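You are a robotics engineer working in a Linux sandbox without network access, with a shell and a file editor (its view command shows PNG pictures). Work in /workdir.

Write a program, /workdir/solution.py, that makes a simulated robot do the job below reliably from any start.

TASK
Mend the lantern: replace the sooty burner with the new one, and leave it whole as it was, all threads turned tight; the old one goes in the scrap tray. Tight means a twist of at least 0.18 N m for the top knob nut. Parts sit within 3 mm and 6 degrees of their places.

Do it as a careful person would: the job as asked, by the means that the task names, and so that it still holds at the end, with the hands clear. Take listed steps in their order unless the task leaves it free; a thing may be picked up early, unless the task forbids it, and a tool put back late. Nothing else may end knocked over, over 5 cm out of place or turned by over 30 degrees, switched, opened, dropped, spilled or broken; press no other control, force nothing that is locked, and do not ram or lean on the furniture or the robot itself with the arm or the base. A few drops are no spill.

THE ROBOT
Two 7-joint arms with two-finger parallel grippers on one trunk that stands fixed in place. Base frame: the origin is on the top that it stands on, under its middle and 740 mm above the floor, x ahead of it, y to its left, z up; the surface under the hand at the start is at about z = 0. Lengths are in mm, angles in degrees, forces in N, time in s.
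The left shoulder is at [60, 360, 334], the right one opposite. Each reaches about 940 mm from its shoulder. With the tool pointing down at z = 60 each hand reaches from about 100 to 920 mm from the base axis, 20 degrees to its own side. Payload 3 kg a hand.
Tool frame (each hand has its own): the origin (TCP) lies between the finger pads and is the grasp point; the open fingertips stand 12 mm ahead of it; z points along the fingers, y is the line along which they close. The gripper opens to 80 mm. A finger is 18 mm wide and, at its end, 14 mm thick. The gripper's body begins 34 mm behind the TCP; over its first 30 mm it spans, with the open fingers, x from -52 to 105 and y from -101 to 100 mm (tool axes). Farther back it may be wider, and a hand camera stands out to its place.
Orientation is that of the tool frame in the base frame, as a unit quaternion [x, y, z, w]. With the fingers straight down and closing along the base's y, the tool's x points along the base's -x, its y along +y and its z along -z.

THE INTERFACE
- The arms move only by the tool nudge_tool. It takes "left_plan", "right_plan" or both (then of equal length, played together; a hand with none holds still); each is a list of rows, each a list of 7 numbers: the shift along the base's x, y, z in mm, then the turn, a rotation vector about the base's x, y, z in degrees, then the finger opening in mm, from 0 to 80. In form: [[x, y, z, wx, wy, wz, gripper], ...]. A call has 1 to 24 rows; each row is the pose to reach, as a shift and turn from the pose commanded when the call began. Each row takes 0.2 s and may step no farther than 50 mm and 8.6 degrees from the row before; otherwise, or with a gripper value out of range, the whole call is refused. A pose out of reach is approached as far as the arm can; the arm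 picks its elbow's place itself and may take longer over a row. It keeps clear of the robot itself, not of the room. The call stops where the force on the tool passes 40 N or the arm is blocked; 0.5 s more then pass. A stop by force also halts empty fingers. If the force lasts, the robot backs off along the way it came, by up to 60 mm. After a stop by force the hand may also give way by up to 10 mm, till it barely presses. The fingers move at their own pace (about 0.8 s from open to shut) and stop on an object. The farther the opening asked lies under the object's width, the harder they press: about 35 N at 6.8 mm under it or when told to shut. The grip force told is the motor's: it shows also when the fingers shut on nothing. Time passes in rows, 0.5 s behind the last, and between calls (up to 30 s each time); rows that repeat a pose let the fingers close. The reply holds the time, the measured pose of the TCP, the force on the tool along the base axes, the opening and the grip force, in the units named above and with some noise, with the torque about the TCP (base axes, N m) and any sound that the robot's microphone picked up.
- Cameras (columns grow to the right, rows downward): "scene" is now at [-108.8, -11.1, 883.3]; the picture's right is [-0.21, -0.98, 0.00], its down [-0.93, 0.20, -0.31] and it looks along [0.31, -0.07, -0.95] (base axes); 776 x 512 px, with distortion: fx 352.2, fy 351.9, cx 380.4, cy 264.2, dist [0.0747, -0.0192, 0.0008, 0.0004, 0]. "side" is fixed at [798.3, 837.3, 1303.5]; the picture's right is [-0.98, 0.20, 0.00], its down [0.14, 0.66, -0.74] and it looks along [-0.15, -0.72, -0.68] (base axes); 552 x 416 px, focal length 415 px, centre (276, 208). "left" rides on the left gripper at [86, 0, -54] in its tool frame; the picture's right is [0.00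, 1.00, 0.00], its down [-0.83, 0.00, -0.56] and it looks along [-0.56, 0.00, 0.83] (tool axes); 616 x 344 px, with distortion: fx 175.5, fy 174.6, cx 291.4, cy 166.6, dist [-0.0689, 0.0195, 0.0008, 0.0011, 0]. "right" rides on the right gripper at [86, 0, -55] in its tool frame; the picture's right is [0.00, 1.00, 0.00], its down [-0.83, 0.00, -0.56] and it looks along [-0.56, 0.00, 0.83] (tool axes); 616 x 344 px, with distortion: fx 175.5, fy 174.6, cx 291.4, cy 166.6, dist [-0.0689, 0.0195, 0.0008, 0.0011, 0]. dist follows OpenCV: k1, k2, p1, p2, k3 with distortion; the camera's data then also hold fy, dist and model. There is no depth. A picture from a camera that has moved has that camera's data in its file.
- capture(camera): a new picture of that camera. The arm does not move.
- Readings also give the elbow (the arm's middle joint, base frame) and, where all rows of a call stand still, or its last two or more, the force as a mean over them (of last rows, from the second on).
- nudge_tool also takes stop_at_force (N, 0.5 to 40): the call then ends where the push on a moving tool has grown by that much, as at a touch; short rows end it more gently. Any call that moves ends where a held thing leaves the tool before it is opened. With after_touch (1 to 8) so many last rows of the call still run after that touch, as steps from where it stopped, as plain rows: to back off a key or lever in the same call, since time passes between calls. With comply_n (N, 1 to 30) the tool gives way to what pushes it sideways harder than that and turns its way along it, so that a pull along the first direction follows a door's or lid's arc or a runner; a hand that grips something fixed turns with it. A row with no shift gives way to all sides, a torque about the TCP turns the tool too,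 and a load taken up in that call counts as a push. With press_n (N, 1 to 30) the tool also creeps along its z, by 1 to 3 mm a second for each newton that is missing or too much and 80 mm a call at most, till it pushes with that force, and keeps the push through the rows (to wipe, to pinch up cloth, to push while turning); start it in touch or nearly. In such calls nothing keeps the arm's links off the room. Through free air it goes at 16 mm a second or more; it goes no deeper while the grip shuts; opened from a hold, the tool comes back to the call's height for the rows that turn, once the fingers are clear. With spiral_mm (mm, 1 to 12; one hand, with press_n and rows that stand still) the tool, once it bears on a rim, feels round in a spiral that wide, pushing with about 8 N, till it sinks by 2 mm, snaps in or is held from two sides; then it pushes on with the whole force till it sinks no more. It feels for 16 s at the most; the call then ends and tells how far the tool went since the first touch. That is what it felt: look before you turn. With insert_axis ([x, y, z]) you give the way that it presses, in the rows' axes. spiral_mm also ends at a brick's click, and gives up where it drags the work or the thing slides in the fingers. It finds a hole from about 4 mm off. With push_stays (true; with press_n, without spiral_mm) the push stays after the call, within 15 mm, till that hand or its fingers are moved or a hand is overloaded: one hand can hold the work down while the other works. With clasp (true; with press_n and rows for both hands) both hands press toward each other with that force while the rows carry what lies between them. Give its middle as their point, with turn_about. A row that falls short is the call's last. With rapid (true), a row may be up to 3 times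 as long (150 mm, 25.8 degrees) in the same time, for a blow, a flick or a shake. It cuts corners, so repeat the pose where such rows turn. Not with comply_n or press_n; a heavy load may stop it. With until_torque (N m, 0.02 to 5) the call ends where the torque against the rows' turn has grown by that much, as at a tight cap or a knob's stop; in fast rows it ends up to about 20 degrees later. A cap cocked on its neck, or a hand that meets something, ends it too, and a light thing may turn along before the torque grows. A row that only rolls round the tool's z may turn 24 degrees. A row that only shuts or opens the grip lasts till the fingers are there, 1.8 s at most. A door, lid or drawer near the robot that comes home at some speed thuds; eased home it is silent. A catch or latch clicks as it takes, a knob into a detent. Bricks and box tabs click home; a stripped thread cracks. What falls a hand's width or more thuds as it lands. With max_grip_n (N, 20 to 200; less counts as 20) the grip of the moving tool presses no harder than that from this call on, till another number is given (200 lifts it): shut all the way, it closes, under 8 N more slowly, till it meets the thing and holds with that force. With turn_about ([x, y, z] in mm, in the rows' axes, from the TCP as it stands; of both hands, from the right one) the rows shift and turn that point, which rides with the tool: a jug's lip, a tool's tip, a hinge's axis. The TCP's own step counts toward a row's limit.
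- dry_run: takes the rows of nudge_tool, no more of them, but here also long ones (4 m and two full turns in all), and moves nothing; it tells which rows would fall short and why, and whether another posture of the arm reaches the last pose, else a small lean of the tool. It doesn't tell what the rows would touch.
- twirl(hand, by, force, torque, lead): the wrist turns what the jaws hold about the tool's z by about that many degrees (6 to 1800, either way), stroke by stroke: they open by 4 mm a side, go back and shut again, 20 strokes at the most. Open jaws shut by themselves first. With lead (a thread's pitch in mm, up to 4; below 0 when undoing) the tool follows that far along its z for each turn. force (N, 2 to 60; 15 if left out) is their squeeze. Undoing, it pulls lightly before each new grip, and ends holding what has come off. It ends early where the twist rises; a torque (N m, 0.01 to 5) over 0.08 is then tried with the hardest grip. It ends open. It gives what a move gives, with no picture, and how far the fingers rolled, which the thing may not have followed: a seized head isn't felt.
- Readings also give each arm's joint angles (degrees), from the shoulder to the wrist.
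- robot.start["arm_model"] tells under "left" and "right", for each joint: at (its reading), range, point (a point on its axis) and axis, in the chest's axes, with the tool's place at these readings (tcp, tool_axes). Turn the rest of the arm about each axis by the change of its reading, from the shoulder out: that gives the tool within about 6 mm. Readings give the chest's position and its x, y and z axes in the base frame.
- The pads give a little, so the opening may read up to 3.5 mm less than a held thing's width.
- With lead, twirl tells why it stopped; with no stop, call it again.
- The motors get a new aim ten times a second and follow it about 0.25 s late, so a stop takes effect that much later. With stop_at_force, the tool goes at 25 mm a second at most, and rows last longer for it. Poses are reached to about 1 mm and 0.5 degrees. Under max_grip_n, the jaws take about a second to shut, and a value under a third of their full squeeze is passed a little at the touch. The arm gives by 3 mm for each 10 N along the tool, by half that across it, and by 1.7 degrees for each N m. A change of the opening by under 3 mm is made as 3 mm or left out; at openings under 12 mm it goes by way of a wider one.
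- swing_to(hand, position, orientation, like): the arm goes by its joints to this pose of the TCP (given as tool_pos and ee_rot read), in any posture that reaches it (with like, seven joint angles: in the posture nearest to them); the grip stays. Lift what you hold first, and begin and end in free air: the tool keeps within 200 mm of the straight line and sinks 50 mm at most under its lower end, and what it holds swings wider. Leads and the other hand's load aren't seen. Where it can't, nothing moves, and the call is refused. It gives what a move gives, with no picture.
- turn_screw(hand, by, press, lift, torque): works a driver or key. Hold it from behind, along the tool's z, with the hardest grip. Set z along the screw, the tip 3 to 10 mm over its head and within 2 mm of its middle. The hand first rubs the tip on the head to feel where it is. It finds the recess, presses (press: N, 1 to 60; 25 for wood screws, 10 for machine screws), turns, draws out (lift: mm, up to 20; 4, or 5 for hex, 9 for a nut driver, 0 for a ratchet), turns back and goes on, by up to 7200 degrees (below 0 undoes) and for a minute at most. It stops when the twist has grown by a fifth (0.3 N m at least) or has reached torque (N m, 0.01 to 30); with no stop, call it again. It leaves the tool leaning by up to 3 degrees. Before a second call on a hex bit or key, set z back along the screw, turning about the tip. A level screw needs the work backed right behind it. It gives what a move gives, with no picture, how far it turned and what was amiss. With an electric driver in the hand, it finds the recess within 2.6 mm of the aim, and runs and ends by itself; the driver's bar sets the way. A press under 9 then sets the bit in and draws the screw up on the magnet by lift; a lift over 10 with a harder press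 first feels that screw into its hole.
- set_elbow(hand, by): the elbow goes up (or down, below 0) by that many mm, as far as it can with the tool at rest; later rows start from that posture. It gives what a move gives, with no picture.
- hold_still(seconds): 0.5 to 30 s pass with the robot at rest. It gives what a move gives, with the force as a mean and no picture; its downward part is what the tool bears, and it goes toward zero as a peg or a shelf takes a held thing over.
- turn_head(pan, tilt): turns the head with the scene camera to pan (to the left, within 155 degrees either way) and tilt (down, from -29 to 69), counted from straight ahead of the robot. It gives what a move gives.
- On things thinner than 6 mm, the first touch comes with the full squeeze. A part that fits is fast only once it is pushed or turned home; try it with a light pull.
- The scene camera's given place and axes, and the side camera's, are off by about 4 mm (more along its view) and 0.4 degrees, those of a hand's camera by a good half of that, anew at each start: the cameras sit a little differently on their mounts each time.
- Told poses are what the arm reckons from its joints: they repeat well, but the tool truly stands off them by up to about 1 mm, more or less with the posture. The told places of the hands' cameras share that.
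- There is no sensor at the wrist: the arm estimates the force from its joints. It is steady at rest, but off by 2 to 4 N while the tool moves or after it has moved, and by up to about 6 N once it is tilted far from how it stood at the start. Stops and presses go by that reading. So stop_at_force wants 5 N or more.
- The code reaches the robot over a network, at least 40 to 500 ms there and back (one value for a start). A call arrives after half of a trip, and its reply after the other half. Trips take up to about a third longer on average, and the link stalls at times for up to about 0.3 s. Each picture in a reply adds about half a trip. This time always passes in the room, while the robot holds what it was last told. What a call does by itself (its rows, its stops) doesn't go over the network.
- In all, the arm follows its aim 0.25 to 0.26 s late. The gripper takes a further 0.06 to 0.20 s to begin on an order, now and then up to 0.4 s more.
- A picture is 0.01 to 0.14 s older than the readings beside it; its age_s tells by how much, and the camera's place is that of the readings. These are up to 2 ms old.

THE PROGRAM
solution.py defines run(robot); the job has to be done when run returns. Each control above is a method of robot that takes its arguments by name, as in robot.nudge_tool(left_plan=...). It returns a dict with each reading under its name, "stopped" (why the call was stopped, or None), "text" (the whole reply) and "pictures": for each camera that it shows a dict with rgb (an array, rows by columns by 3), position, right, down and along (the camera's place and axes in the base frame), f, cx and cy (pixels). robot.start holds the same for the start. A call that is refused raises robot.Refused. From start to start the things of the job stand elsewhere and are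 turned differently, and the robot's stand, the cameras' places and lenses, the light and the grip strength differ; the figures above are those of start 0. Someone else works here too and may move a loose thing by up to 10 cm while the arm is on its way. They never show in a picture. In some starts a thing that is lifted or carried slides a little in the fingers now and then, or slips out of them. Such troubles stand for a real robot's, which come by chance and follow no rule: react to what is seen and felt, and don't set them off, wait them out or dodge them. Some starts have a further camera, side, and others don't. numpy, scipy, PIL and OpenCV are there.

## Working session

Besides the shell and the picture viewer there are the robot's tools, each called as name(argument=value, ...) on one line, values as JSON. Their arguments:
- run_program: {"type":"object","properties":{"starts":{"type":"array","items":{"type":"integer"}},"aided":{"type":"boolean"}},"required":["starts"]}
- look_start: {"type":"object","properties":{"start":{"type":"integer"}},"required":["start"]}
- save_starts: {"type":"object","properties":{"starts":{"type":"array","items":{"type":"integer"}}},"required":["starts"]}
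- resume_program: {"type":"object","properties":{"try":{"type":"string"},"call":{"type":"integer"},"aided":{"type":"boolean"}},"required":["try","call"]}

Start 0 reads:
time_s: 0.0
left_tool_pos: [476.2, -92.3, 442.1]
left_ee_rot: [0.0, 1.0, 0.0, 0.0]
left_wrist_force: [0.0, 0.0, 0.0]
left_torque: [-0.01, 0.0, 0.0]
left_finger_gap: 80.1
left_finger_force: 0.1
left_joint angles: [41.2, 9.7, 6.8, 90.0, -1.1, 80.4, 48.1]
left_elbow: [153.9, 265.0, 631.9]
right_tool_pos: [431.9, -522.7, 334.7]
right_ee_rot: [0.0, 1.0, -0.001, 0.001]
right_wrist_force: [-0.1, -0.3, -0.3]
right_torque: [0.03, 0.0, -0.01]
right_finger_gap: 80.1
right_finger_force: 0.1
right_joint angles: [-23.8, -24.9, 0.2, 143.9, 0.0, 61.0, -23.7]
right_elbow: [6.9, -336.1, 655.2]
chest position: [0.2, 0.0, 334.1]
chest axes: [[1.0, 0.0, 0.0], [0.0, 1.0, 0.0], [0.0, 0.0, 1.0]]
head pan, tilt: [-12.3, 71.7]
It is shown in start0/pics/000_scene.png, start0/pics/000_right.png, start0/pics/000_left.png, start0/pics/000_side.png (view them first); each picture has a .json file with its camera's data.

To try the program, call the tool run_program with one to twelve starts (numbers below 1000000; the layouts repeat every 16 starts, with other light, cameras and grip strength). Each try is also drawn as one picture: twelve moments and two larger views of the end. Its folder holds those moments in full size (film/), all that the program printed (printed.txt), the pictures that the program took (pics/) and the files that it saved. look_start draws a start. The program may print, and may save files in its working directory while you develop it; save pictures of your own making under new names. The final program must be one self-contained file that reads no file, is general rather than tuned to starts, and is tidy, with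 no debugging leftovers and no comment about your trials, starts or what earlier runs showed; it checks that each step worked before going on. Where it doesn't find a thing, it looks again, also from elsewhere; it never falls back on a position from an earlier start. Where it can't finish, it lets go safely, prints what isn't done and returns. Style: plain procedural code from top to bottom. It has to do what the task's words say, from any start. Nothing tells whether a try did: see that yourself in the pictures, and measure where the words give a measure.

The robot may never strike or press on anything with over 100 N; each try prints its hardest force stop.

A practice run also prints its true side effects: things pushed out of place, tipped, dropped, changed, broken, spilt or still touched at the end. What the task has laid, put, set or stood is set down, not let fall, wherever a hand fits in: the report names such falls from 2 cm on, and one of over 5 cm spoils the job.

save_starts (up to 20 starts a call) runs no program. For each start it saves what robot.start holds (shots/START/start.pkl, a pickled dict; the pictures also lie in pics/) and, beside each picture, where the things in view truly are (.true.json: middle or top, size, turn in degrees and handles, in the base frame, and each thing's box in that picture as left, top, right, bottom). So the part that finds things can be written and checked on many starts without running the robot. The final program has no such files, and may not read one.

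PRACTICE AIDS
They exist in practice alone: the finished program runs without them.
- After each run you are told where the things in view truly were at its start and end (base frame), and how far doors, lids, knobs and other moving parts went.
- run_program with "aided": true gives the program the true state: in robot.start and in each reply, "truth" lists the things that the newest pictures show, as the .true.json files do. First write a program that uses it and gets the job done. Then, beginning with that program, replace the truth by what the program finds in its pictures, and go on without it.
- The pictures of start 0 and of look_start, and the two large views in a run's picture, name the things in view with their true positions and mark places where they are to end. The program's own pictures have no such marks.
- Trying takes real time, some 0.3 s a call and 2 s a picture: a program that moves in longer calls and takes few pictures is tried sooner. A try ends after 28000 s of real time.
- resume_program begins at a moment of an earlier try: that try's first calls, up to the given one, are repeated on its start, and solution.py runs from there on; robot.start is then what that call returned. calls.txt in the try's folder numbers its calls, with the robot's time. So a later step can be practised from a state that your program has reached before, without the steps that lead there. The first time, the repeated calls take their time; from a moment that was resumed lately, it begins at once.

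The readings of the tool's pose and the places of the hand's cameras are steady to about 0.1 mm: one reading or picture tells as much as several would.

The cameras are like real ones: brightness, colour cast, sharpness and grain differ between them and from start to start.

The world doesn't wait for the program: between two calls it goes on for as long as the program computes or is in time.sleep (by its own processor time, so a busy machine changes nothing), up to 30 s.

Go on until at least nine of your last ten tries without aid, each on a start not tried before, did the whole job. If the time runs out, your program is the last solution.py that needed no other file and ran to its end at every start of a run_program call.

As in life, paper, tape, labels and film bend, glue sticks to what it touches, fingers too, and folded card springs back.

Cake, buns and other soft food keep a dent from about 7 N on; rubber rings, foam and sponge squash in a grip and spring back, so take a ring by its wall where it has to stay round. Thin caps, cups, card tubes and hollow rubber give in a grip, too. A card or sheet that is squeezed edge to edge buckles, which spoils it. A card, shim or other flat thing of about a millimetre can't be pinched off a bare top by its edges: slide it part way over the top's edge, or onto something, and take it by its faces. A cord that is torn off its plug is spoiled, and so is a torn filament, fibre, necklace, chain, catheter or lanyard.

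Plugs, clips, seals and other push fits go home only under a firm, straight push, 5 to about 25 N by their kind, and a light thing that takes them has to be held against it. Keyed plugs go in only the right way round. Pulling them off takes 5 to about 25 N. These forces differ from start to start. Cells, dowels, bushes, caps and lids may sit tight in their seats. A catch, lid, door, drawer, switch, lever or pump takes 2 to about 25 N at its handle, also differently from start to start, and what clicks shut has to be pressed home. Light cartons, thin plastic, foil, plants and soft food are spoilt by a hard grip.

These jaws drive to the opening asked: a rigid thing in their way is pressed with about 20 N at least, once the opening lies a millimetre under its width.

```bash
cd /workdir; ls -laR . | head -50; for f in start0/pics/*.json; do echo $f; cat $f; echo; done; nproc; free -g; python3 -c "import cv2, scipy, numpy; print(cv2.__version__, scipy.__version__, numpy.__version__)"
```

```text
.:
total 16
drwxr-xr-x  4 agent agent 4096 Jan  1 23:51 .
drwxr-xr-x 22 root  root  4096 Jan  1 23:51 ..
drwxr-xr-x  2 agent agent 4096 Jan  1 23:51 pics
drwxr-xr-x  3 agent agent 4096 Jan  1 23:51 start0

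./pics:
total 8
drwxr-xr-x 2 agent agent 4096 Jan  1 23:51 .
drwxr-xr-x 4 agent agent 4096 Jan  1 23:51 ..

./start0:
total 12
drwxr-xr-x 3 agent agent 4096 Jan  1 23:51 .
drwxr-xr-x 4 agent agent 4096 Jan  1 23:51 ..
drwxr-xr-x 2 agent agent 4096 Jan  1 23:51 pics

./start0/pics:
total 1496
drwxr-xr-x 2 agent agent   4096 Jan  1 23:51 .
drwxr-xr-x 3 agent agent   4096 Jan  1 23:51 ..
-rw-r--r-- 1 agent agent    272 Jan  1  1970 000_left.json
-rw-r--r-- 1 agent agent 275372 Jan  1  1970 000_left.png
-rw-r--r-- 1 agent agent    272 Jan  1  1970 000_right.json
-rw-r--r-- 1 agent agent 283389 Jan  1  1970 000_right.png
-rw-r--r-- 1 agent agent    273 Jan  1  1970 000_scene.json
-rw-r--r-- 1 agent agent 506483 Jan  1  1970 000_scene.png
-rw-r--r-- 1 agent agent    195 Jan  1  1970 000_side.json
-rw-r--r-- 1 agent agent 431800 Jan  1  1970 000_side.png
start0/pics/000_left.json
{"position": [391.0, -91.5, 496.8], "right": [0.0015, 1.0, -0.0016], "down": [0.8276, -0.0004, 0.5613], "along": [0.5613, -0.0022, -0.8276], "f": 175.5, "cx": 291.4, "cy": 166.6, "fy": 174.6, "dist": [-0.0689, 0.0195, 0.0008, 0.0011, 0], "model": "radial", "age_s": 0.095}
start0/pics/000_right.json
{"position": [346.3, -523.9, 389.9], "right": [0.0001, 1.0, -0.0024], "down": [0.8268, 0.0013, 0.5625], "along": [0.5625, -0.0021, -0.8268], "f": 175.5, "cx": 291.4, "cy": 166.6, "fy": 174.6, "dist": [-0.0689, 0.0195, 0.0008, 0.0011, 0], "model": "radial", "age_s": 0.093}
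start0/pics/000_scene.json
{"position": [-108.8, -11.1, 883.3], "right": [-0.2123, -0.9772, 0.0], "down": [-0.9277, 0.2015, -0.3144], "along": [0.3072, -0.0667, -0.9493], "f": 352.2, "cx": 380.4, "cy": 264.2, "fy": 351.9, "dist": [0.0747, -0.0192, 0.0008, 0.0004, 0], "model": "radial", "age_s": 0.1}
start0/pics/000_side.json
{"position": [798.3, 837.3, 1303.5], "right": [-0.9788, 0.2049, 0.0], "down": [0.1383, 0.6607, -0.7378], "along": [-0.1512, -0.7221, -0.675], "f": 415.1, "cx": 276.0, "cy": 208.0, "age_s": 0.102}
2
               total        used        free      shared  buff/cache   available
Mem:               3           0           3           0           0           3
Swap:              0           0           0
4.12.0 1.16.1 2.3.5
```

View /workdir/start0/pics/000_scene.png

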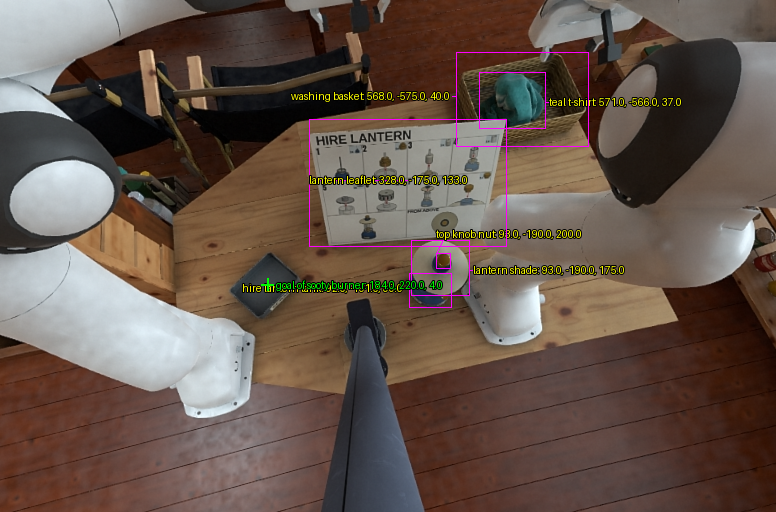

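View /workdir/start0/pics/000_right.png

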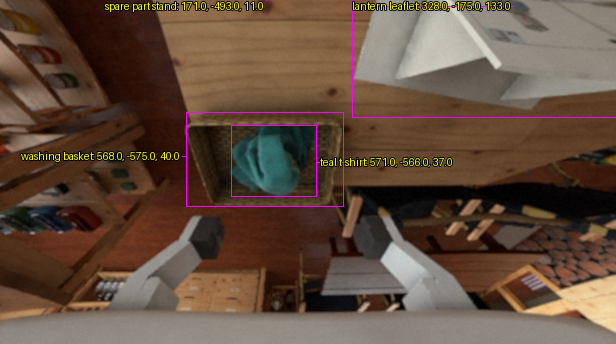

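View /workdir/start0/pics/000_left.png

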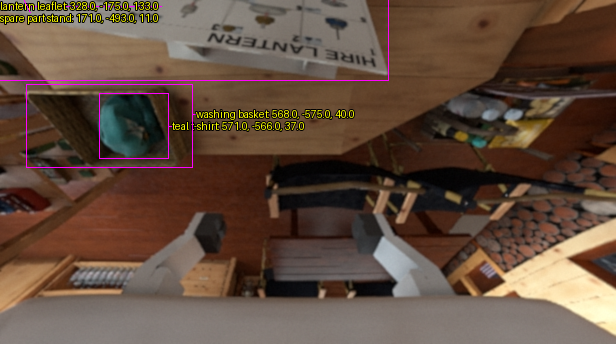

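View /workdir/start0/pics/000_side.png

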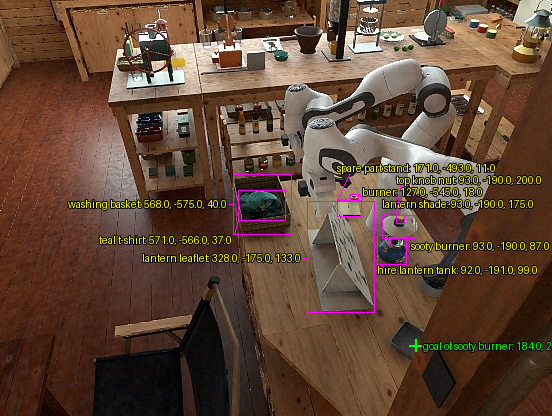

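save_starts(starts=[0,1,2,3,4,5,6,7,8,9,10,11,12,13,14,15])

```text
shots/0: start.pkl, pics/000_scene.true.json, pics/000_right.true.json, pics/000_left.true.json, pics/000_side.true.json
shots/1: start.pkl, pics/000_scene.true.json, pics/000_right.true.json, pics/000_left.true.json, pics/000_side.true.json
shots/2: start.pkl, pics/000_scene.true.json, pics/000_right.true.json, pics/000_left.true.json, pics/000_side.true.json
shots/3: start.pkl, pics/000_scene.true.json, pics/000_right.true.json, pics/000_left.true.json, pics/000_side.true.json
shots/4: start.pkl, pics/000_scene.true.json, pics/000_right.true.json, pics/000_left.true.json, pics/000_side.true.json
shots/5: start.pkl, pics/000_scene.true.json, pics/000_right.true.json, pics/000_left.true.json, pics/000_side.true.json
shots/6: start.pkl, pics/000_scene.true.json, pics/000_right.true.json, pics/000_left.true.json, pics/000_side.true.json
shots/7: start.pkl, pics/000_scene.true.json, pics/000_right.true.json, pics/000_left.true.json, pics/000_side.true.json
shots/8: start.pkl, pics/000_scene.true.json, pics/000_right.true.json, pics/000_left.true.json, pics/000_side.true.json
shots/9: start.pkl, pics/000_scene.true.json, pics/000_right.true.json, pics/000_left.true.json, pics/000_side.true.json
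shots/10: start.pkl, pics/000_scene.true.json, pics/000_right.true.json, pics/000_left.true.json, pics/000_side.true.json
shots/11: start.pkl, pics/000_scene.true.json, pics/000_right.true.json, pics/000_left.true.json, pics/000_side.true.json
shots/12: start.pkl, pics/000_scene.true.json, pics/000_right.true.json, pics/000_left.true.json, pics/000_side.true.json
shots/13: start.pkl, pics/000_scene.true.json, pics/000_right.true.json, pics/000_left.true.json, pics/000_side.true.json
shots/14: start.pkl, pics/000_scene.true.json, pics/000_right.true.json, pics/000_left.true.json, pics/000_side.true.json
shots/15: start.pkl, pics/000_scene.true.json, pics/000_right.true.json, pics/000_left.true.json, pics/000_side.true.json
```

```bash
cd /workdir; ls shots/0 shots/0/pics; for f in shots/0/pics/*.true.json; do echo $f; cat $f; echo; done; python3 -c "
import pickle,pprint
d=pickle.load(open('shots/0/start.pkl','rb'))
for k,v in d.items():
    if k=='pictures':
        for c,p in v.items(): print(c,{a:(b if a!='rgb' else b.shape) for a,b in p.items()})
    else: print(k,v)
"
```

```text
shots/0:
pics
start.pkl

shots/0/pics:
000_left.json
000_left.png
000_left.true.json
000_right.json
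000_right.png
000_right.true.json
000_scene.json
000_scene.png
000_scene.true.json
000_side.json
000_side.png
000_side.true.json
shots/0/pics/000_left.true.json
{"time_s": 0.0, "things": [{"name": "hire lantern tank", "centre": [92.0, -191.0, 99.0], "size": [112.0, 110.0, 198.0], "yaw": -157.0, "tilt": 0, "foot_top_z": [0.0, 198.0]}, {"name": "burner", "centre": [127.0, -545.0, 18.0], "size": [34.0, 34.0, 24.0], "yaw": -15.0, "tilt": 23, "foot_top_z": [0.0, 36.0]}, {"name": "lantern shade", "centre": [93.0, -190.0, 175.0], "size": [124.0, 124.0, 30.0], "yaw": -157.0, "tilt": 0, "foot_top_z": [160.0, 190.0]}, {"name": "top knob nut", "centre": [93.0, -190.0, 200.0], "size": [29.0, 29.0, 21.0], "yaw": -157.0, "tilt": 0, "foot_top_z": [190.0, 211.0]}, {"name": "sooty burner", "centre": [93.0, -190.0, 87.0], "size": [34.0, 34.0, 24.0], "yaw": -157.0, "tilt": 0, "foot_top_z": [75.0, 99.0]}, {"name": "scrap tray", "top": [184.0, 220.0, 4.0], "size": [128.0, 98.0], "yaw": -54.0}, {"name": "teal t-shirt", "centre": [571.0, -566.0, 37.0], "corners": [[500.0, -466.0, 9.0], [470.0, -515.0, 9.0], [618.0, -683.0, 13.0], [670.0, -610.0, 7.0]], "top_z": 116.0, "own_corners": [[492.0, -570.0, 6.0], [564.0, -562.0, 6.0], [620.0, -664.0, 6.0], [516.0, -489.0, 6.0]], "lies_open": 0.21, "neck": [655.0, -588.0, 10.0], "box": [99, 93, 168, 158]}, {"name": "washing basket", "centre": [568.0, -575.0, 40.0], "size": [300.0, 216.0, 80.0], "yaw": -90.0, "tilt": 0, "foot_top_z": [0.0, 80.0], "box": [26, 84, 192, 167]}, {"name": "lantern leaflet", "centre": [328.0, -175.0, 133.0], "size": [420.0, 193.0, 265.0], "yaw": -98.0, "tilt": 0, "foot_top_z": [0.0, 265.0], "box": [-44, -108, 388, 80]}, {"name": "spare part stand", "centre": [171.0, -493.0, 11.0], "size": [100.0, 100.0, 21.0], "yaw": -103.0, "tilt":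 0, "foot_top_z": [0.0, 21.0], "box": [-43, -180, 103, -45]}]}
shots/0/pics/000_right.true.json
{"time_s": 0.0, "things": [{"name": "hire lantern tank", "centre": [92.0, -191.0, 99.0], "size": [112.0, 110.0, 198.0], "yaw": -157.0, "tilt": 0, "foot_top_z": [0.0, 198.0]}, {"name": "burner", "centre": [127.0, -545.0, 18.0], "size": [34.0, 34.0, 24.0], "yaw": -15.0, "tilt": 23, "foot_top_z": [0.0, 36.0]}, {"name": "lantern shade", "centre": [93.0, -190.0, 175.0], "size": [124.0, 124.0, 30.0], "yaw": -157.0, "tilt": 0, "foot_top_z": [160.0, 190.0]}, {"name": "top knob nut", "centre": [93.0, -190.0, 200.0], "size": [29.0, 29.0, 21.0], "yaw": -157.0, "tilt": 0, "foot_top_z": [190.0, 211.0]}, {"name": "sooty burner", "centre": [93.0, -190.0, 87.0], "size": [34.0, 34.0, 24.0], "yaw": -157.0, "tilt": 0, "foot_top_z": [75.0, 99.0]}, {"name": "scrap tray", "top": [184.0, 220.0, 4.0], "size": [128.0, 98.0], "yaw": -54.0}, {"name": "teal t-shirt", "centre": [571.0, -566.0, 37.0], "corners": [[500.0, -466.0, 9.0], [470.0, -515.0, 9.0], [618.0, -683.0, 13.0], [670.0, -610.0, 7.0]], "top_z": 116.0, "own_corners": [[492.0, -570.0, 6.0], [564.0, -562.0, 6.0], [620.0, -664.0, 6.0], [516.0, -489.0, 6.0]], "lies_open": 0.21, "neck": [655.0, -588.0, 10.0], "box": [231, 125, 316, 196]}, {"name": "washing basket", "centre": [568.0, -575.0, 40.0], "size": [300.0, 216.0, 80.0], "yaw": -90.0, "tilt": 0, "foot_top_z": [0.0, 80.0], "box": [186, 112, 343, 206]}, {"name": "lantern leaflet", "centre": [328.0, -175.0, 133.0], "size": [420.0, 193.0, 265.0], "yaw": -98.0, "tilt": 0, "foot_top_z": [0.0, 265.0], "box": [352, -468, 1635, 117]}, {"name": "spare part stand", "centre": [171.0, -493.0, 11.0], "size": [100.0, 100.0, 21.0], "yaw": -103.0, "tilt": 0, "foot_top_z": [0.0, 21.0], "box": [270, -115, 355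, -36]}]}
shots/0/pics/000_scene.true.json
{"time_s": 0.0, "things": [{"name": "hire lantern tank", "centre": [92.0, -191.0, 99.0], "size": [112.0, 110.0, 198.0], "yaw": -157.0, "tilt": 0, "foot_top_z": [0.0, 198.0], "box": [409, 273, 451, 307]}, {"name": "burner", "centre": [127.0, -545.0, 18.0], "size": [34.0, 34.0, 24.0], "yaw": -15.0, "tilt": 23, "foot_top_z": [0.0, 36.0]}, {"name": "lantern shade", "centre": [93.0, -190.0, 175.0], "size": [124.0, 124.0, 30.0], "yaw": -157.0, "tilt": 0, "foot_top_z": [160.0, 190.0], "box": [411, 240, 469, 295]}, {"name": "top knob nut", "centre": [93.0, -190.0, 200.0], "size": [29.0, 29.0, 21.0], "yaw": -157.0, "tilt": 0, "foot_top_z": [190.0, 211.0], "box": [436, 253, 450, 268]}, {"name": "sooty burner", "centre": [93.0, -190.0, 87.0], "size": [34.0, 34.0, 24.0], "yaw": -157.0, "tilt": 0, "foot_top_z": [75.0, 99.0]}, {"name": "scrap tray", "top": [184.0, 220.0, 4.0], "size": [128.0, 98.0], "yaw": -54.0}, {"name": "teal t-shirt", "centre": [571.0, -566.0, 37.0], "corners": [[500.0, -466.0, 9.0], [470.0, -515.0, 9.0], [618.0, -683.0, 13.0], [670.0, -610.0, 7.0]], "top_z": 116.0, "own_corners": [[492.0, -570.0, 6.0], [564.0, -562.0, 6.0], [620.0, -664.0, 6.0], [516.0, -489.0, 6.0]], "lies_open": 0.21, "neck": [655.0, -588.0, 10.0], "box": [479, 72, 545, 128]}, {"name": "washing basket", "centre": [568.0, -575.0, 40.0], "size": [300.0, 216.0, 80.0], "yaw": -90.0, "tilt": 0, "foot_top_z": [0.0, 80.0], "box": [456, 52, 588, 146]}, {"name": "lantern leaflet", "centre": [328.0, -175.0, 133.0], "size": [420.0, 193.0, 265.0], "yaw": -98.0, "tilt": 0, "foot_top_z": [0.0, 265.0], "box": [309, 119, 506, 246]}, {"name": "spare part stand", "centre": [171.0, -493.0, 11.0], "size": [100.0, 100.0, 21.0], "yaw": -103.0, "tilt": 0, "foot_top_z": [0.0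, 21.0]}]}
shots/0/pics/000_side.true.json
{"time_s": 0.0, "things": [{"name": "hire lantern tank", "centre": [92.0, -191.0, 99.0], "size": [112.0, 110.0, 198.0], "yaw": -157.0, "tilt": 0, "foot_top_z": [0.0, 198.0], "box": [377, 235, 406, 264]}, {"name": "burner", "centre": [127.0, -545.0, 18.0], "size": [34.0, 34.0, 24.0], "yaw": -15.0, "tilt": 23, "foot_top_z": [0.0, 36.0], "box": [350, 194, 358, 201]}, {"name": "lantern shade", "centre": [93.0, -190.0, 175.0], "size": [124.0, 124.0, 30.0], "yaw": -157.0, "tilt": 0, "foot_top_z": [160.0, 190.0], "box": [382, 215, 415, 238]}, {"name": "top knob nut", "centre": [93.0, -190.0, 200.0], "size": [29.0, 29.0, 21.0], "yaw": -157.0, "tilt": 0, "foot_top_z": [190.0, 211.0], "box": [396, 215, 404, 223]}, {"name": "sooty burner", "centre": [93.0, -190.0, 87.0], "size": [34.0, 34.0, 24.0], "yaw": -157.0, "tilt": 0, "foot_top_z": [75.0, 99.0], "box": [390, 237, 399, 245]}, {"name": "scrap tray", "top": [184.0, 220.0, 4.0], "size": [128.0, 98.0], "yaw": -54.0}, {"name": "teal t-shirt", "centre": [571.0, -566.0, 37.0], "corners": [[500.0, -466.0, 9.0], [470.0, -515.0, 9.0], [618.0, -683.0, 13.0], [670.0, -610.0, 7.0]], "top_z": 116.0, "own_corners": [[492.0, -570.0, 6.0], [564.0, -562.0, 6.0], [620.0, -664.0, 6.0], [516.0, -489.0, 6.0]], "lies_open": 0.21, "neck": [655.0, -588.0, 10.0], "box": [238, 190, 285, 220]}, {"name": "washing basket", "centre": [568.0, -575.0, 40.0], "size": [300.0, 216.0, 80.0], "yaw": -90.0, "tilt": 0, "foot_top_z": [0.0, 80.0], "box": [233, 174, 291, 234]}, {"name": "lantern leaflet", "centre": [328.0, -175.0, 133.0], "size": [420.0, 193.0, 265.0], "yaw": -98.0, "tilt": 0, "foot_top_z": [0.0, 265.0], "box": [307, 201, 374, 312]}, {"name": "spare part stand", "centre": [171.0, -493.0, 11.0], "size": [100.0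, 100.0, 21.0], "yaw": -103.0, "tilt": 0, "foot_top_z": [0.0, 21.0], "box": [337, 200, 361, 216]}]}
stopped None
text time_s: 0.0
left_tool_pos: [476.2, -92.3, 442.1]
left_ee_rot: [0.0, 1.0, 0.0, 0.0]
left_wrist_force: [0.0, 0.0, 0.0]
left_torque: [-0.01, 0.0, 0.0]
left_finger_gap: 80.1
left_finger_force: 0.1
left_joint angles: [41.2, 9.7, 6.8, 90.0, -1.1, 80.4, 48.1]
left_elbow: [153.9, 265.0, 631.9]
right_tool_pos: [431.9, -522.7, 334.7]
right_ee_rot: [0.0, 1.0, -0.001, 0.001]
right_wrist_force: [-0.1, -0.3, -0.3]
right_torque: [0.03, 0.0, -0.01]
right_finger_gap: 80.1
right_finger_force: 0.1
right_joint angles: [-23.8, -24.9, 0.2, 143.9, 0.0, 61.0, -23.7]
right_elbow: [6.9, -336.1, 655.2]
chest position: [0.2, 0.0, 334.1]
chest axes: [[1.0, 0.0, 0.0], [0.0, 1.0, 0.0], [0.0, 0.0, 1.0]]
head pan, tilt: [-12.3, 71.7]
time_s 0.0
left_tool_pos [476.2, -92.3, 442.1]
left_ee_rot [0.0, 1.0, 0.0, 0.0]
left_wrist_force [0.0, 0.0, 0.0]
left_torque [-0.01, 0.0, 0.0]
left_finger_gap 80.1
left_finger_force 0.1
left_joint angles [41.2, 9.7, 6.8, 90.0, -1.1, 80.4, 48.1]
left_elbow [153.9, 265.0, 631.9]
right_tool_pos [431.9, -522.7, 334.7]
right_ee_rot [0.0, 1.0, -0.001, 0.001]
right_wrist_force [-0.1, -0.3, -0.3]
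right_torque [0.03, 0.0, -0.01]
right_finger_gap 80.1
right_finger_force 0.1
right_joint angles [-23.8, -24.9, 0.2, 143.9, 0.0, 61.0, -23.7]
right_elbow [6.9, -336.1, 655.2]
chest position [0.2, 0.0, 334.1]
chest axes [[1.0, 0.0, 0.0], [0.0, 1.0, 0.0], [0.0, 0.0, 1.0]]
head pan, tilt [-12.3, 71.7]
scene {'position': array([-108.8,  -11.1,  883.3]), 'right': array([-0.2123, -0.9772,  0.    ]), 'down': array([-0.9277,  0.2015, -0.3144]), 'along': array([ 0.3072, -0.0667, -0.9493]), 'f': 352.2, 'cx': 380.4, 'cy': 264.2, 'fy': 351.9, 'dist': array([ 0.0747, -0.0192,  0.0008,  0.0004,  0.    ]), 'model': 'radial', 'age_s': 0.1, 'rgb': (512, 776, 3)}
right {'position': array([ 346.3, -523.9,  389.9]), 'right': array([ 1.0e-04,  1.0e+00, -2.4e-03]), 'down': array([0.8268, 0.0013, 0.5625]), 'along': array([ 0.5625, -0.0021, -0.8268]), 'f': 175.5, 'cx': 291.4, 'cy': 166.6, 'fy': 174.6, 'dist': array([-0.0689,  0.0195,  0.0008,  0.0011,  0.    ]), 'model': 'radial', 'age_s': 0.093, 'rgb': (344, 616, 3)}
left {'position': array([391. , -91.5, 496.8]), 'right': array([ 0.0015,  1.    , -0.0016]), 'down': array([ 8.276e-01, -4.000e-04,  5.613e-01]), 'along': array([ 0.5613, -0.0022, -0.8276]), 'f': 175.5, 'cx': 291.4, 'cy': 166.6, 'fy': 174.6, 'dist': array([-0.0689,  0.0195,  0.0008,  0.0011,  0.    ]), 'model': 'radial', 'age_s': 0.095, 'rgb': (344, 616, 3)}
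side {'position': array([ 798.3,  837.3, 1303.5]), 'right': array([-0.9788,  0.2049,  0.    ]), 'down': array([ 0.1383,  0.6607, -0.7378]), 'along': array([-0.1512, -0.7221, -0.675 ]), 'f': 415.1, 'cx': 276.0, 'cy': 208.0, 'age_s': 0.102, 'rgb': (416, 552, 3)}
arm_model {'left': {'at': [41.2, 9.66, 6.82, 90.01, -1.15, 80.39, 48.07], 'range': [[-164.0, 164.0], [-99.0, 99.0], [-164.0, 164.0], [6.0, 174.0], [-164.0, 164.0], [-33.0, 179.0], [-209.0, 119.0]], 'point': [[60.0, 360.0, 0.0], [60.0, 360.0, 0.0], [99.9, 325.1, 311.6], [154.2, 264.5, 297.8], [417.4, -26.5, 315.1], [417.4, -26.5, 315.1], [476.2, -92.0, 208.1]], 'axis': [[0.0, 0.0, -1.0], [0.6586, 0.7525, 0.0], [-0.1263, 0.1105, -0.9858], [0.742, 0.6701, -0.0199], [-0.6583, 0.734, 0.1668], [0.7444, 0.6677, -0.0001], [0.0, 0.0003, 1.0]], 'slides': [False, False, False, False, False, False, False], 'tcp': [476.2, -92.0, 108.1], 'tool_axes': [[-1.0, 0.0006, 0.0], [0.0006, 1.0, -0.0003], [0.0, -0.0003, -1.0]]}, 'right': {'at': [-23.78, -24.92, 0.15, 143.87, 0.04, 60.97, -23.69], 'range': [[-164.0, 164.0], [-99.0, 99.0], [-164.0, 164.0], [6.0, 174.0], [-164.0, 164.0], [-33.0, 179.0], [-209.0, 119.0]], 'point': [[60.0, -360.0, 0.0], [60.0, -360.0, 0.0], [-61.8, -306.3, 286.6], [6.7, -336.3, 321.4], [351.1, -487.1, 207.7], [351.1, -487.1, 207.7], [431.8, -522.6, 100.8]], 'axis': [[0.0, 0.0, 1.0], [0.4032, 0.9151, 0.0], [-0.3856, 0.1699, 0.9069], [0.4009, 0.9161, -0.0011], [0.8014, -0.3513, -0.4841], [0.4012, 0.916, -0.0006], [0.0011, -0.0011, -1.0]], 'slides': [False, False, False, False, False, False, False], 'tcp': [431.9, -522.7, 0.8], 'tool_axes': [[-1.0, -0.0007, -0.0011], [-0.0007, 1.0, -0.0011], [0.0011, -0.0011, -1.0]]}}
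```

```bash
cd /workdir; python3 -c "
import pickle,json,glob
for s in range(16):
    d=pickle.load(open(f'shots/{s}/start.pkl','rb'))
    t=json.load(open(f'shots/{s}/pics/000_scene.true.json'))
    print('==',s,d['left_tool_pos'],d['right_tool_pos'],d['chest position'],d['head pan, tilt'],list(d['pictures']), d['pictures']['scene']['position'], d['arm_model']['left']['point'][0])
    for th in t['things']:
        print('   ',th['name'],th.get('centre',th.get('top')),th.get('size'),th.get('yaw'),th.get('tilt'),th.get('foot_top_z'))
"
python3 -c "
import pickle,cv2,numpy as np
ims=[pickle.load(open(f'/workdir/shots/{s}/start.pkl','rb'))['pictures']['scene']['rgb'] for s in range(16)]
for k in range(4):
    a=ims[4*k:4*k+4]
    m=np.vstack([np.hstack(a[:2]),np.hstack(a[2:])])
    cv2.imwrite(f'/workdir/pics/m{k}.png',m[:,:,::-1])
"
```

```text
== 0 [476.2, -92.3, 442.1] [431.9, -522.7, 334.7] [0.2, 0.0, 334.1] [-12.3, 71.7] ['scene', 'right', 'left', 'side'] [-108.8  -11.1  883.3] [60.0, 360.0, 0.0]
    hire lantern tank [92.0, -191.0, 99.0] [112.0, 110.0, 198.0] -157.0 0 [0.0, 198.0]
    burner [127.0, -545.0, 18.0] [34.0, 34.0, 24.0] -15.0 23 [0.0, 36.0]
    lantern shade [93.0, -190.0, 175.0] [124.0, 124.0, 30.0] -157.0 0 [160.0, 190.0]
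    top knob nut [93.0, -190.0, 200.0] [29.0, 29.0, 21.0] -157.0 0 [190.0, 211.0]
    sooty burner [93.0, -190.0, 87.0] [34.0, 34.0, 24.0] -157.0 0 [75.0, 99.0]
    scrap tray [184.0, 220.0, 4.0] [128.0, 98.0] -54.0 None None
    teal t-shirt [571.0, -566.0, 37.0] None None None None
    washing basket [568.0, -575.0, 40.0] [300.0, 216.0, 80.0] -90.0 0 [0.0, 80.0]
    lantern leaflet [328.0, -175.0, 133.0] [420.0, 193.0, 265.0] -98.0 0 [0.0, 265.0]
    spare part stand [171.0, -493.0, 11.0] [100.0, 100.0, 21.0] -103.0 0 [0.0, 21.0]
== 1 [481.1, -63.3, 376.3] [440.5, -524.3, 356.3] [0.2, 0.1, 333.9] [5.4, 58.8] ['scene', 'right', 'left', 'side'] [-91.7   6.4 896.8] [60.0, 360.0, 0.0]
    hire lantern tank [164.0, -171.0, 99.0] [112.0, 110.0, 198.0] -125.0 0 [0.0, 198.0]
    burner [195.0, -345.0, 21.0] [34.0, 34.0, 24.0] -171.0 0 [9.0, 33.0]
    lantern shade [165.0, -170.0, 175.0] [124.0, 124.0, 30.0] -125.0 0 [160.0, 190.0]
    top knob nut [165.0, -170.0, 200.0] [29.0, 29.0, 21.0] -125.0 0 [190.0, 211.0]
    sooty burner [165.0, -170.0, 87.0] [34.0, 34.0, 24.0] -125.0 0 [75.0, 99.0]
    scrap tray [229.0, 334.0, 4.0] [128.0, 98.0] -98.0 None None
    lantern leaflet [440.0, 58.0, 133.0] [420.0, 193.0, 265.0] -82.0 0 [0.0, 265.0]
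    teal t-shirt [621.0, -416.0, 37.0] None None None None
    washing basket [618.0, -425.0, 40.0] [300.0, 216.0, 80.0] -90.0 0 [0.0, 80.0]
    spare part stand [230.0, -383.0, 11.0] [100.0, 100.0, 21.0] -115.0 0 [0.0, 21.0]
== 2 [482.0, -59.4, 383.1] [331.4, -505.5, 442.9] [0.0, -0.1, 333.9] [-15.6, 63.6] ['scene', 'right', 'left', 'side'] [-99.4 -16.9 891.4] [60.0, 360.0, 0.0]
    hire lantern tank [127.0, -193.0, 99.0] [112.0, 110.0, 198.0] -62.0 0 [0.0, 198.0]
    burner [193.0, -412.0, 18.0] [34.0, 34.0, 24.0] -150.0 27 [-3.0, 40.0]
    gauze mantle [126.0, -192.0, 117.0] [28.0, 28.0, 36.0] -62.0 0 [99.0, 135.0]
    lantern globe [126.0, -192.0, 110.0] [58.0, 58.0, 70.0] -62.0 0 [75.0, 145.0]
    heat shield [126.0, -192.0, 153.0] [66.0, 63.0, 17.0] -62.0 0 [145.0, 162.0]
    lantern shade [126.0, -192.0, 175.0] [124.0, 124.0, 30.0] -62.0 0 [160.0, 190.0]
    top knob nut [126.0, -192.0, 200.0] [29.0, 29.0, 21.0] -62.0 0 [190.0, 211.0]
    sooty burner [126.0, -192.0, 87.0] [34.0, 34.0, 24.0] -62.0 0 [75.0, 99.0]
    scrap tray [250.0, 214.0, 4.0] [128.0, 98.0] -114.0 None None
    lantern leaflet [425.0, -141.0, 133.0] [420.0, 193.0, 265.0] -87.0 0 [0.0, 265.0]
== 3 [548.7, -8.9, 432.2] [433.0, -486.8, 359.0] [-0.0, -0.1, 334.0] [-12.0, 71.2] ['scene', 'right', 'left', 'side'] [-108.2  -11.1  883.7] [60.0, 360.0, 0.0]
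    hire lantern tank [105.0, -157.0, 99.0] [112.0, 110.0, 198.0] -67.0 0 [0.0, 198.0]
    burner [219.0, -375.0, 21.0] [34.0, 34.0, 24.0] 61.0 0 [9.0, 33.0]
    lantern shade [105.0, -156.0, 175.0] [124.0, 124.0, 30.0] -67.0 0 [160.0, 190.0]
    top knob nut [105.0, -156.0, 200.0] [29.0, 29.0, 21.0] -67.0 0 [190.0, 211.0]
    scrap tray [244.0, 222.0, 4.0] [128.0, 98.0] -79.0 None None
    teal t-shirt [621.0, -516.0, 37.0] None None None None
    lantern leaflet [459.0, -136.0, 133.0] [420.0, 193.0, 265.0] -86.0 0 [0.0, 265.0]
    washing basket [618.0, -525.0, 40.0] [300.0, 216.0, 80.0] -90.0 0 [0.0, 80.0]
    spare part stand [212.0, -427.0, 11.0] [100.0, 100.0, 21.0] -73.0 0 [0.0, 21.0]
== 4 [483.3, -38.1, 380.1] [694.3, -360.4, 379.6] [0.0, 0.1, 334.0] [-2.3, 71.7] ['scene', 'right', 'left', 'side'] [-107.5   -2.1  882.9] [60.0, 360.0, 0.0]
    hire lantern tank [83.0, -134.0, 99.0] [112.0, 110.0, 198.0] -77.0 0 [0.0, 198.0]
    burner [247.0, -391.0, 21.0] [34.0, 34.0, 24.0] 113.0 0 [9.0, 33.0]
    lantern shade [83.0, -133.0, 175.0] [124.0, 124.0, 30.0] -77.0 0 [160.0, 190.0]
    top knob nut [83.0, -133.0, 200.0] [29.0, 29.0, 21.0] -77.0 0 [190.0, 211.0]
    scrap tray [230.0, 352.0, 4.0] [128.0, 98.0] -126.0 None None
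    lantern leaflet [345.0, -25.0, 133.0] [420.0, 193.0, 265.0] -86.0 0 [0.0, 265.0]
    teal t-shirt [621.0, -416.0, 37.0] None None None None
    washing basket [618.0, -425.0, 40.0] [300.0, 216.0, 80.0] -90.0 0 [0.0, 80.0]
== 5 [572.8, -27.1, 406.6] [438.1, -542.3, 443.5] [-0.1, 0.0, 334.2] [-13.5, 71.1] ['scene', 'right', 'left', 'side'] [-108.2  -12.4  883.8] [60.0, 360.0, 0.0]
    hire lantern tank [81.0, -149.0, 99.0] [112.0, 110.0, 198.0] -59.0 0 [0.0, 198.0]
    burner [245.0, -383.0, 21.0] [34.0, 34.0, 24.0] -30.0 0 [9.0, 33.0]
    gauze mantle [80.0, -148.0, 117.0] [28.0, 28.0, 36.0] -59.0 0 [99.0, 135.0]
    lantern globe [80.0, -148.0, 110.0] [58.0, 58.0, 70.0] -59.0 0 [75.0, 145.0]
    heat shield [80.0, -148.0, 153.0] [66.0, 63.0, 17.0] -59.0 0 [145.0, 162.0]
    slotted chimney [80.0, -148.0, 160.0] [50.0, 48.0, 23.0] -59.0 0 [149.0, 172.0]
    lantern shade [80.0, -148.0, 175.0] [124.0, 124.0, 30.0] -59.0 0 [160.0, 190.0]
    top knob nut [80.0, -148.0, 200.0] [29.0, 29.0, 21.0] -59.0 0 [190.0, 211.0]
    sooty burner [80.0, -148.0, 87.0] [34.0, 34.0, 24.0] -59.0 0 [75.0, 99.0]
    scrap tray [209.0, 228.0, 4.0] [128.0, 98.0] -110.0 None None
    lantern leaflet [370.0, -116.0, 133.0] [420.0, 193.0, 265.0] -77.0 0 [0.0, 265.0]
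    teal t-shirt [621.0, -516.0, 37.0] None None None None
== 6 [554.8, -72.4, 352.7] [694.3, -359.9, 352.4] [-0.0, -0.0, 334.1] [1.4, 68.2] ['scene', 'right', 'left', 'side'] [-102.9    1.4  886.6] [60.0, 360.0, 0.0]
    hire lantern tank [82.0, -199.0, 99.0] [112.0, 110.0, 198.0] -91.0 0 [0.0, 198.0]
    burner [248.0, -355.0, 21.0] [34.0, 34.0, 24.0] 147.0 0 [9.0, 33.0]
    gauze mantle [82.0, -198.0, 117.0] [28.0, 28.0, 36.0] -91.0 0 [99.0, 135.0]
    lantern globe [82.0, -198.0, 110.0] [58.0, 58.0, 70.0] -91.0 0 [75.0, 145.0]
    lantern shade [82.0, -198.0, 175.0] [124.0, 124.0, 30.0] -91.0 0 [160.0, 190.0]
    top knob nut [82.0, -198.0, 200.0] [29.0, 29.0, 21.0] -91.0 0 [190.0, 211.0]
    sooty burner [82.0, -198.0, 87.0] [34.0, 34.0, 24.0] -91.0 0 [75.0, 99.0]
    scrap tray [257.0, 272.0, 4.0] [128.0, 98.0] -104.0 None None
    lantern leaflet [409.0, -74.0, 133.0] [420.0, 193.0, 265.0] -99.0 0 [0.0, 265.0]
    teal t-shirt [621.0, -466.0, 37.0] None None None None
    washing basket [618.0, -475.0, 40.0] [300.0, 216.0, 80.0] -90.0 0 [0.0, 80.0]
== 7 [418.0, 392.0, 355.0] [570.9, -47.3, 339.3] [-0.2, -0.1, 334.0] [-5.1, 68.3] ['scene', 'right', 'left', 'side'] [-103.2   -5.1  886.5] [60.0, 360.0, 0.0]
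    hire lantern tank [204.0, 44.0, 99.0] [112.0, 110.0, 198.0] -130.0 0 [0.0, 198.0]
    burner [175.0, -282.0, 12.0] [34.0, 34.0, 24.0] 107.0 0 [0.0, 24.0]
    gauze mantle [205.0, 44.0, 117.0] [28.0, 28.0, 36.0] -130.0 0 [99.0, 135.0]
    lantern globe [205.0, 44.0, 110.0] [58.0, 58.0, 70.0] -130.0 0 [75.0, 145.0]
    lantern shade [205.0, 44.0, 175.0] [124.0, 124.0, 30.0] -130.0 0 [160.0, 190.0]
    top knob nut [205.0, 44.0, 200.0] [29.0, 29.0, 21.0] -130.0 0 [190.0, 211.0]
    sooty burner [205.0, 44.0, 87.0] [34.0, 34.0, 24.0] -130.0 0 [75.0, 99.0]
    scrap tray [240.0, 319.0, 4.0] [128.0, 98.0] -90.0 None None
    lantern leaflet [454.0, 15.0, 133.0] [420.0, 193.0, 265.0] -79.0 0 [0.0, 265.0]
    scrap tray [240.0, 319.0, 15.0] [140.0, 110.0, 30.0] -90.0 0 [0.0, 30.0]
== 8 [483.4, -40.7, 393.9] [304.1, -416.3, 386.8] [0.1, 0.1, 334.1] [4.4, 68.7] ['scene', 'right', 'left', 'side'] [-102.4    4.5  882.3] [60.0, 360.0, 0.0]
    hire lantern tank [21.0, -146.0, 99.0] [112.0, 110.0, 198.0] -104.0 0 [0.0, 198.0]
    burner [238.0, -306.0, 21.0] [34.0, 34.0, 24.0] -25.0 0 [9.0, 33.0]
    gauze mantle [22.0, -145.0, 117.0] [28.0, 28.0, 36.0] -104.0 0 [99.0, 135.0]
    lantern shade [22.0, -145.0, 175.0] [124.0, 124.0, 30.0] -104.0 0 [160.0, 190.0]
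    top knob nut [22.0, -145.0, 200.0] [29.0, 29.0, 21.0] -104.0 0 [190.0, 211.0]
    sooty burner [22.0, -145.0, 87.0] [34.0, 34.0, 24.0] -104.0 0 [75.0, 99.0]
    scrap tray [244.0, 356.0, 4.0] [128.0, 98.0] -110.0 None None
    lantern leaflet [424.0, -21.0, 133.0] [420.0, 193.0, 265.0] -97.0 0 [0.0, 265.0]
    spare part stand [241.0, -347.0, 11.0] [100.0, 100.0, 21.0] -99.0 0 [0.0, 21.0]
== 9 [479.8, -72.7, 409.8] [441.6, -482.1, 411.4] [-0.0, 0.1, 334.0] [-1.2, 66.0] ['scene', 'right', 'left', 'side'] [-100.1   -1.2  888.9] [60.0, 360.0, 0.0]
    hire lantern tank [159.0, -174.0, 99.0] [112.0, 110.0, 198.0] -103.0 0 [0.0, 198.0]
    burner [260.0, -442.0, 21.0] [34.0, 34.0, 24.0] 173.0 0 [9.0, 33.0]
    lantern globe [159.0, -173.0, 110.0] [58.0, 58.0, 70.0] -103.0 0 [75.0, 145.0]
    lantern shade [159.0, -173.0, 175.0] [124.0, 124.0, 30.0] -103.0 0 [160.0, 190.0]
    top knob nut [159.0, -173.0, 200.0] [29.0, 29.0, 21.0] -103.0 0 [190.0, 211.0]
    sooty burner [159.0, -173.0, 87.0] [34.0, 34.0, 24.0] -103.0 0 [75.0, 99.0]
    scrap tray [242.0, 215.0, 4.0] [128.0, 98.0] -87.0 None None
    lantern leaflet [454.0, -37.0, 133.0] [420.0, 193.0, 265.0] -80.0 0 [0.0, 265.0]
    teal t-shirt [621.0, -516.0, 37.0] None None None None
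    washing basket [618.0, -525.0, 40.0] [300.0, 216.0, 80.0] -90.0 0 [0.0, 80.0]
== 10 [484.6, -26.8, 409.5] [291.3, -452.8, 340.5] [0.0, 0.1, 333.9] [2.4, 71.7] ['scene', 'right', 'left', 'side'] [-107.7    2.2  883.2] [60.0, 360.0, 0.0]
    hire lantern tank [87.0, -199.0, 99.0] [112.0, 110.0, 198.0] -74.0 0 [0.0, 198.0]
    burner [195.0, -335.0, 21.0] [34.0, 34.0, 24.0] -146.0 0 [9.0, 33.0]
    gauze mantle [87.0, -198.0, 117.0] [28.0, 28.0, 36.0] -74.0 0 [99.0, 135.0]
    lantern globe [87.0, -198.0, 110.0] [58.0, 58.0, 70.0] -74.0 0 [75.0, 145.0]
    lantern shade [87.0, -198.0, 175.0] [124.0, 124.0, 30.0] -74.0 0 [160.0, 190.0]
    top knob nut [87.0, -198.0, 200.0] [29.0, 29.0, 21.0] -74.0 0 [190.0, 211.0]
    sooty burner [87.0, -198.0, 87.0] [34.0, 34.0, 24.0] -74.0 0 [75.0, 99.0]
    scrap tray [225.0, 337.0, 4.0] [128.0, 98.0] -105.0 None None
    lantern leaflet [376.0, 14.0, 133.0] [420.0, 193.0, 265.0] -91.0 0 [0.0, 265.0]
    spare part stand [231.0, -336.0, 11.0] [100.0, 100.0, 21.0] -102.0 0 [0.0, 21.0]
    teal t-shirt [621.0, -416.0, 37.0] None None None None
== 11 [565.3, 280.1, 335.1] [553.3, -195.6, 349.3] [-0.1, 0.0, 333.9] [-21.7, 70.4] ['scene', 'right', 'left', 'side'] [-109.7  -20.1  884.5] [60.0, 360.0, 0.0]
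    hire lantern tank [137.0, -22.0, 99.0] [112.0, 110.0, 198.0] -114.0 0 [0.0, 198.0]
    burner [176.0, -417.0, 21.0] [34.0, 34.0, 24.0] -6.0 0 [9.0, 33.0]
    gauze mantle [137.0, -21.0, 117.0] [28.0, 28.0, 36.0] -114.0 0 [99.0, 135.0]
    lantern globe [137.0, -21.0, 110.0] [58.0, 58.0, 70.0] -114.0 0 [75.0, 145.0]
    lantern shade [137.0, -21.0, 175.0] [124.0, 124.0, 30.0] -114.0 0 [160.0, 190.0]
    top knob nut [137.0, -21.0, 200.0] [29.0, 29.0, 21.0] -114.0 0 [190.0, 211.0]
    scrap tray [223.0, 245.0, 4.0] [128.0, 98.0] -106.0 None None
    lantern leaflet [457.0, -44.0, 133.0] [420.0, 193.0, 265.0] -101.0 0 [0.0, 265.0]
== 12 [484.7, -24.9, 383.4] [508.6, -452.6, 415.4] [0.2, 0.2, 334.2] [-8.3, 65.2] ['scene', 'right', 'left', 'side'] [-99.7  -8.8 889.7] [60.0, 360.0, 0.0]
    hire lantern tank [139.0, -105.0, 99.0] [112.0, 110.0, 198.0] -160.0 0 [0.0, 198.0]
    burner [261.0, -476.0, 21.0] [34.0, 34.0, 24.0] -50.0 0 [9.0, 33.0]
    gauze mantle [140.0, -105.0, 117.0] [28.0, 28.0, 36.0] -160.0 0 [99.0, 135.0]
    lantern globe [140.0, -105.0, 110.0] [58.0, 58.0, 70.0] -160.0 0 [75.0, 145.0]
    heat shield [140.0, -105.0, 153.0] [66.0, 63.0, 17.0] -160.0 0 [145.0, 162.0]
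    lantern shade [140.0, -105.0, 175.0] [124.0, 124.0, 30.0] -160.0 0 [160.0, 190.0]
    top knob nut [140.0, -105.0, 200.0] [29.0, 29.0, 21.0] -160.0 0 [190.0, 211.0]
    sooty burner [140.0, -105.0, 87.0] [34.0, 34.0, 24.0] -160.0 0 [75.0, 99.0]
    scrap tray [233.0, 216.0, 4.0] [128.0, 98.0] -87.0 None None
    lantern leaflet [418.0, -105.0, 133.0] [420.0, 193.0, 265.0] -97.0 0 [0.0, 265.0]
    teal t-shirt [621.0, -566.0, 37.0] None None None None
    washing basket [618.0, -575.0, 40.0] [300.0, 216.0, 80.0] -90.0 0 [0.0, 80.0]
== 13 [362.2, 389.0, 438.2] [554.3, 79.9, 337.2] [-0.0, 0.0, 334.1] [6.5, 71.0] ['scene', 'right', 'left', 'side'] [-107.     6.1  884. ] [60.0, 360.0, 0.0]
    hire lantern tank [129.0, 128.0, 99.0] [112.0, 110.0, 198.0] -147.0 0 [0.0, 198.0]
    burner [164.0, -265.0, 21.0] [34.0, 34.0, 24.0] 90.0 0 [9.0, 33.0]
    lantern globe [129.0, 128.0, 110.0] [58.0, 58.0, 70.0] -147.0 0 [75.0, 145.0]
    lantern shade [129.0, 128.0, 175.0] [124.0, 124.0, 30.0] -147.0 0 [160.0, 190.0]
    top knob nut [129.0, 128.0, 200.0] [29.0, 29.0, 21.0] -147.0 0 [190.0, 211.0]
    sooty burner [129.0, 128.0, 87.0] [34.0, 34.0, 24.0] -147.0 0 [75.0, 99.0]
    scrap tray [263.0, 412.0, 4.0] [128.0, 98.0] -72.0 None None
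    lantern leaflet [444.0, 84.0, 133.0] [420.0, 193.0, 265.0] -81.0 0 [0.0, 265.0]
    scrap tray [263.0, 412.0, 15.0] [140.0, 110.0, 30.0] -72.0 0 [0.0, 30.0]
== 14 [519.0, -9.4, 351.5] [402.2, -415.1, 390.5] [0.2, -0.1, 334.1] [-9.3, 67.2] ['scene', 'right', 'left', 'side'] [-102.3   -9.5  887.6] [60.0, 360.0, 0.0]
    hire lantern tank [108.0, -140.0, 99.0] [112.0, 110.0, 198.0] -83.0 0 [0.0, 198.0]
    burner [229.0, -538.0, 12.0] [34.0, 34.0, 24.0] -37.0 0 [0.0, 24.0]
    gauze mantle [108.0, -140.0, 117.0] [28.0, 28.0, 36.0] -83.0 0 [99.0, 135.0]
    lantern globe [108.0, -140.0, 110.0] [58.0, 58.0, 70.0] -83.0 0 [75.0, 145.0]
    lantern shade [108.0, -140.0, 175.0] [124.0, 124.0, 30.0] -83.0 0 [160.0, 190.0]
    top knob nut [108.0, -140.0, 200.0] [29.0, 29.0, 21.0] -83.0 0 [190.0, 211.0]
    scrap tray [161.0, 189.0, 4.0] [128.0, 98.0] -71.0 None None
    lantern leaflet [390.0, -90.0, 133.0] [420.0, 193.0, 265.0] -99.0 0 [0.0, 265.0]
    teal t-shirt [571.0, -566.0, 37.0] None None None None
    washing basket [568.0, -575.0, 40.0] [300.0, 216.0, 80.0] -90.0 0 [0.0, 80.0]
    spare part stand [189.0, -435.0, 11.0] [100.0, 100.0, 21.0] -89.0 0 [0.0, 21.0]
== 15 [592.3, -73.6, 341.4] [405.3, -493.4, 359.6] [-0.0, 0.0, 334.1] [-14.3, 68.1] ['scene', 'right', 'left', 'side'] [-104.5  -14.2  886.7] [60.0, 360.0, 0.0]
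    hire lantern tank [27.0, -142.0, 99.0] [112.0, 110.0, 198.0] -93.0 0 [0.0, 198.0]
    burner [146.0, -481.0, 19.0] [34.0, 34.0, 24.0] 69.0 29 [0.0, 37.0]
    lantern shade [27.0, -141.0, 175.0] [124.0, 124.0, 30.0] -93.0 0 [160.0, 190.0]
    top knob nut [27.0, -141.0, 200.0] [29.0, 29.0, 21.0] -93.0 0 [190.0, 211.0]
    scrap tray [225.0, 196.0, 4.0] [128.0, 98.0] -70.0 None None
    lantern leaflet [372.0, -171.0, 133.0] [420.0, 193.0, 265.0] -80.0 0 [0.0, 265.0]
    teal t-shirt [571.0, -566.0, 37.0] None None None None
    washing basket [568.0, -575.0, 40.0] [300.0, 216.0, 80.0] -90.0 0 [0.0, 80.0]
    spare part stand [192.0, -521.0, 11.0] [100.0, 100.0, 21.0] -111.0 0 [0.0, 21.0]
```

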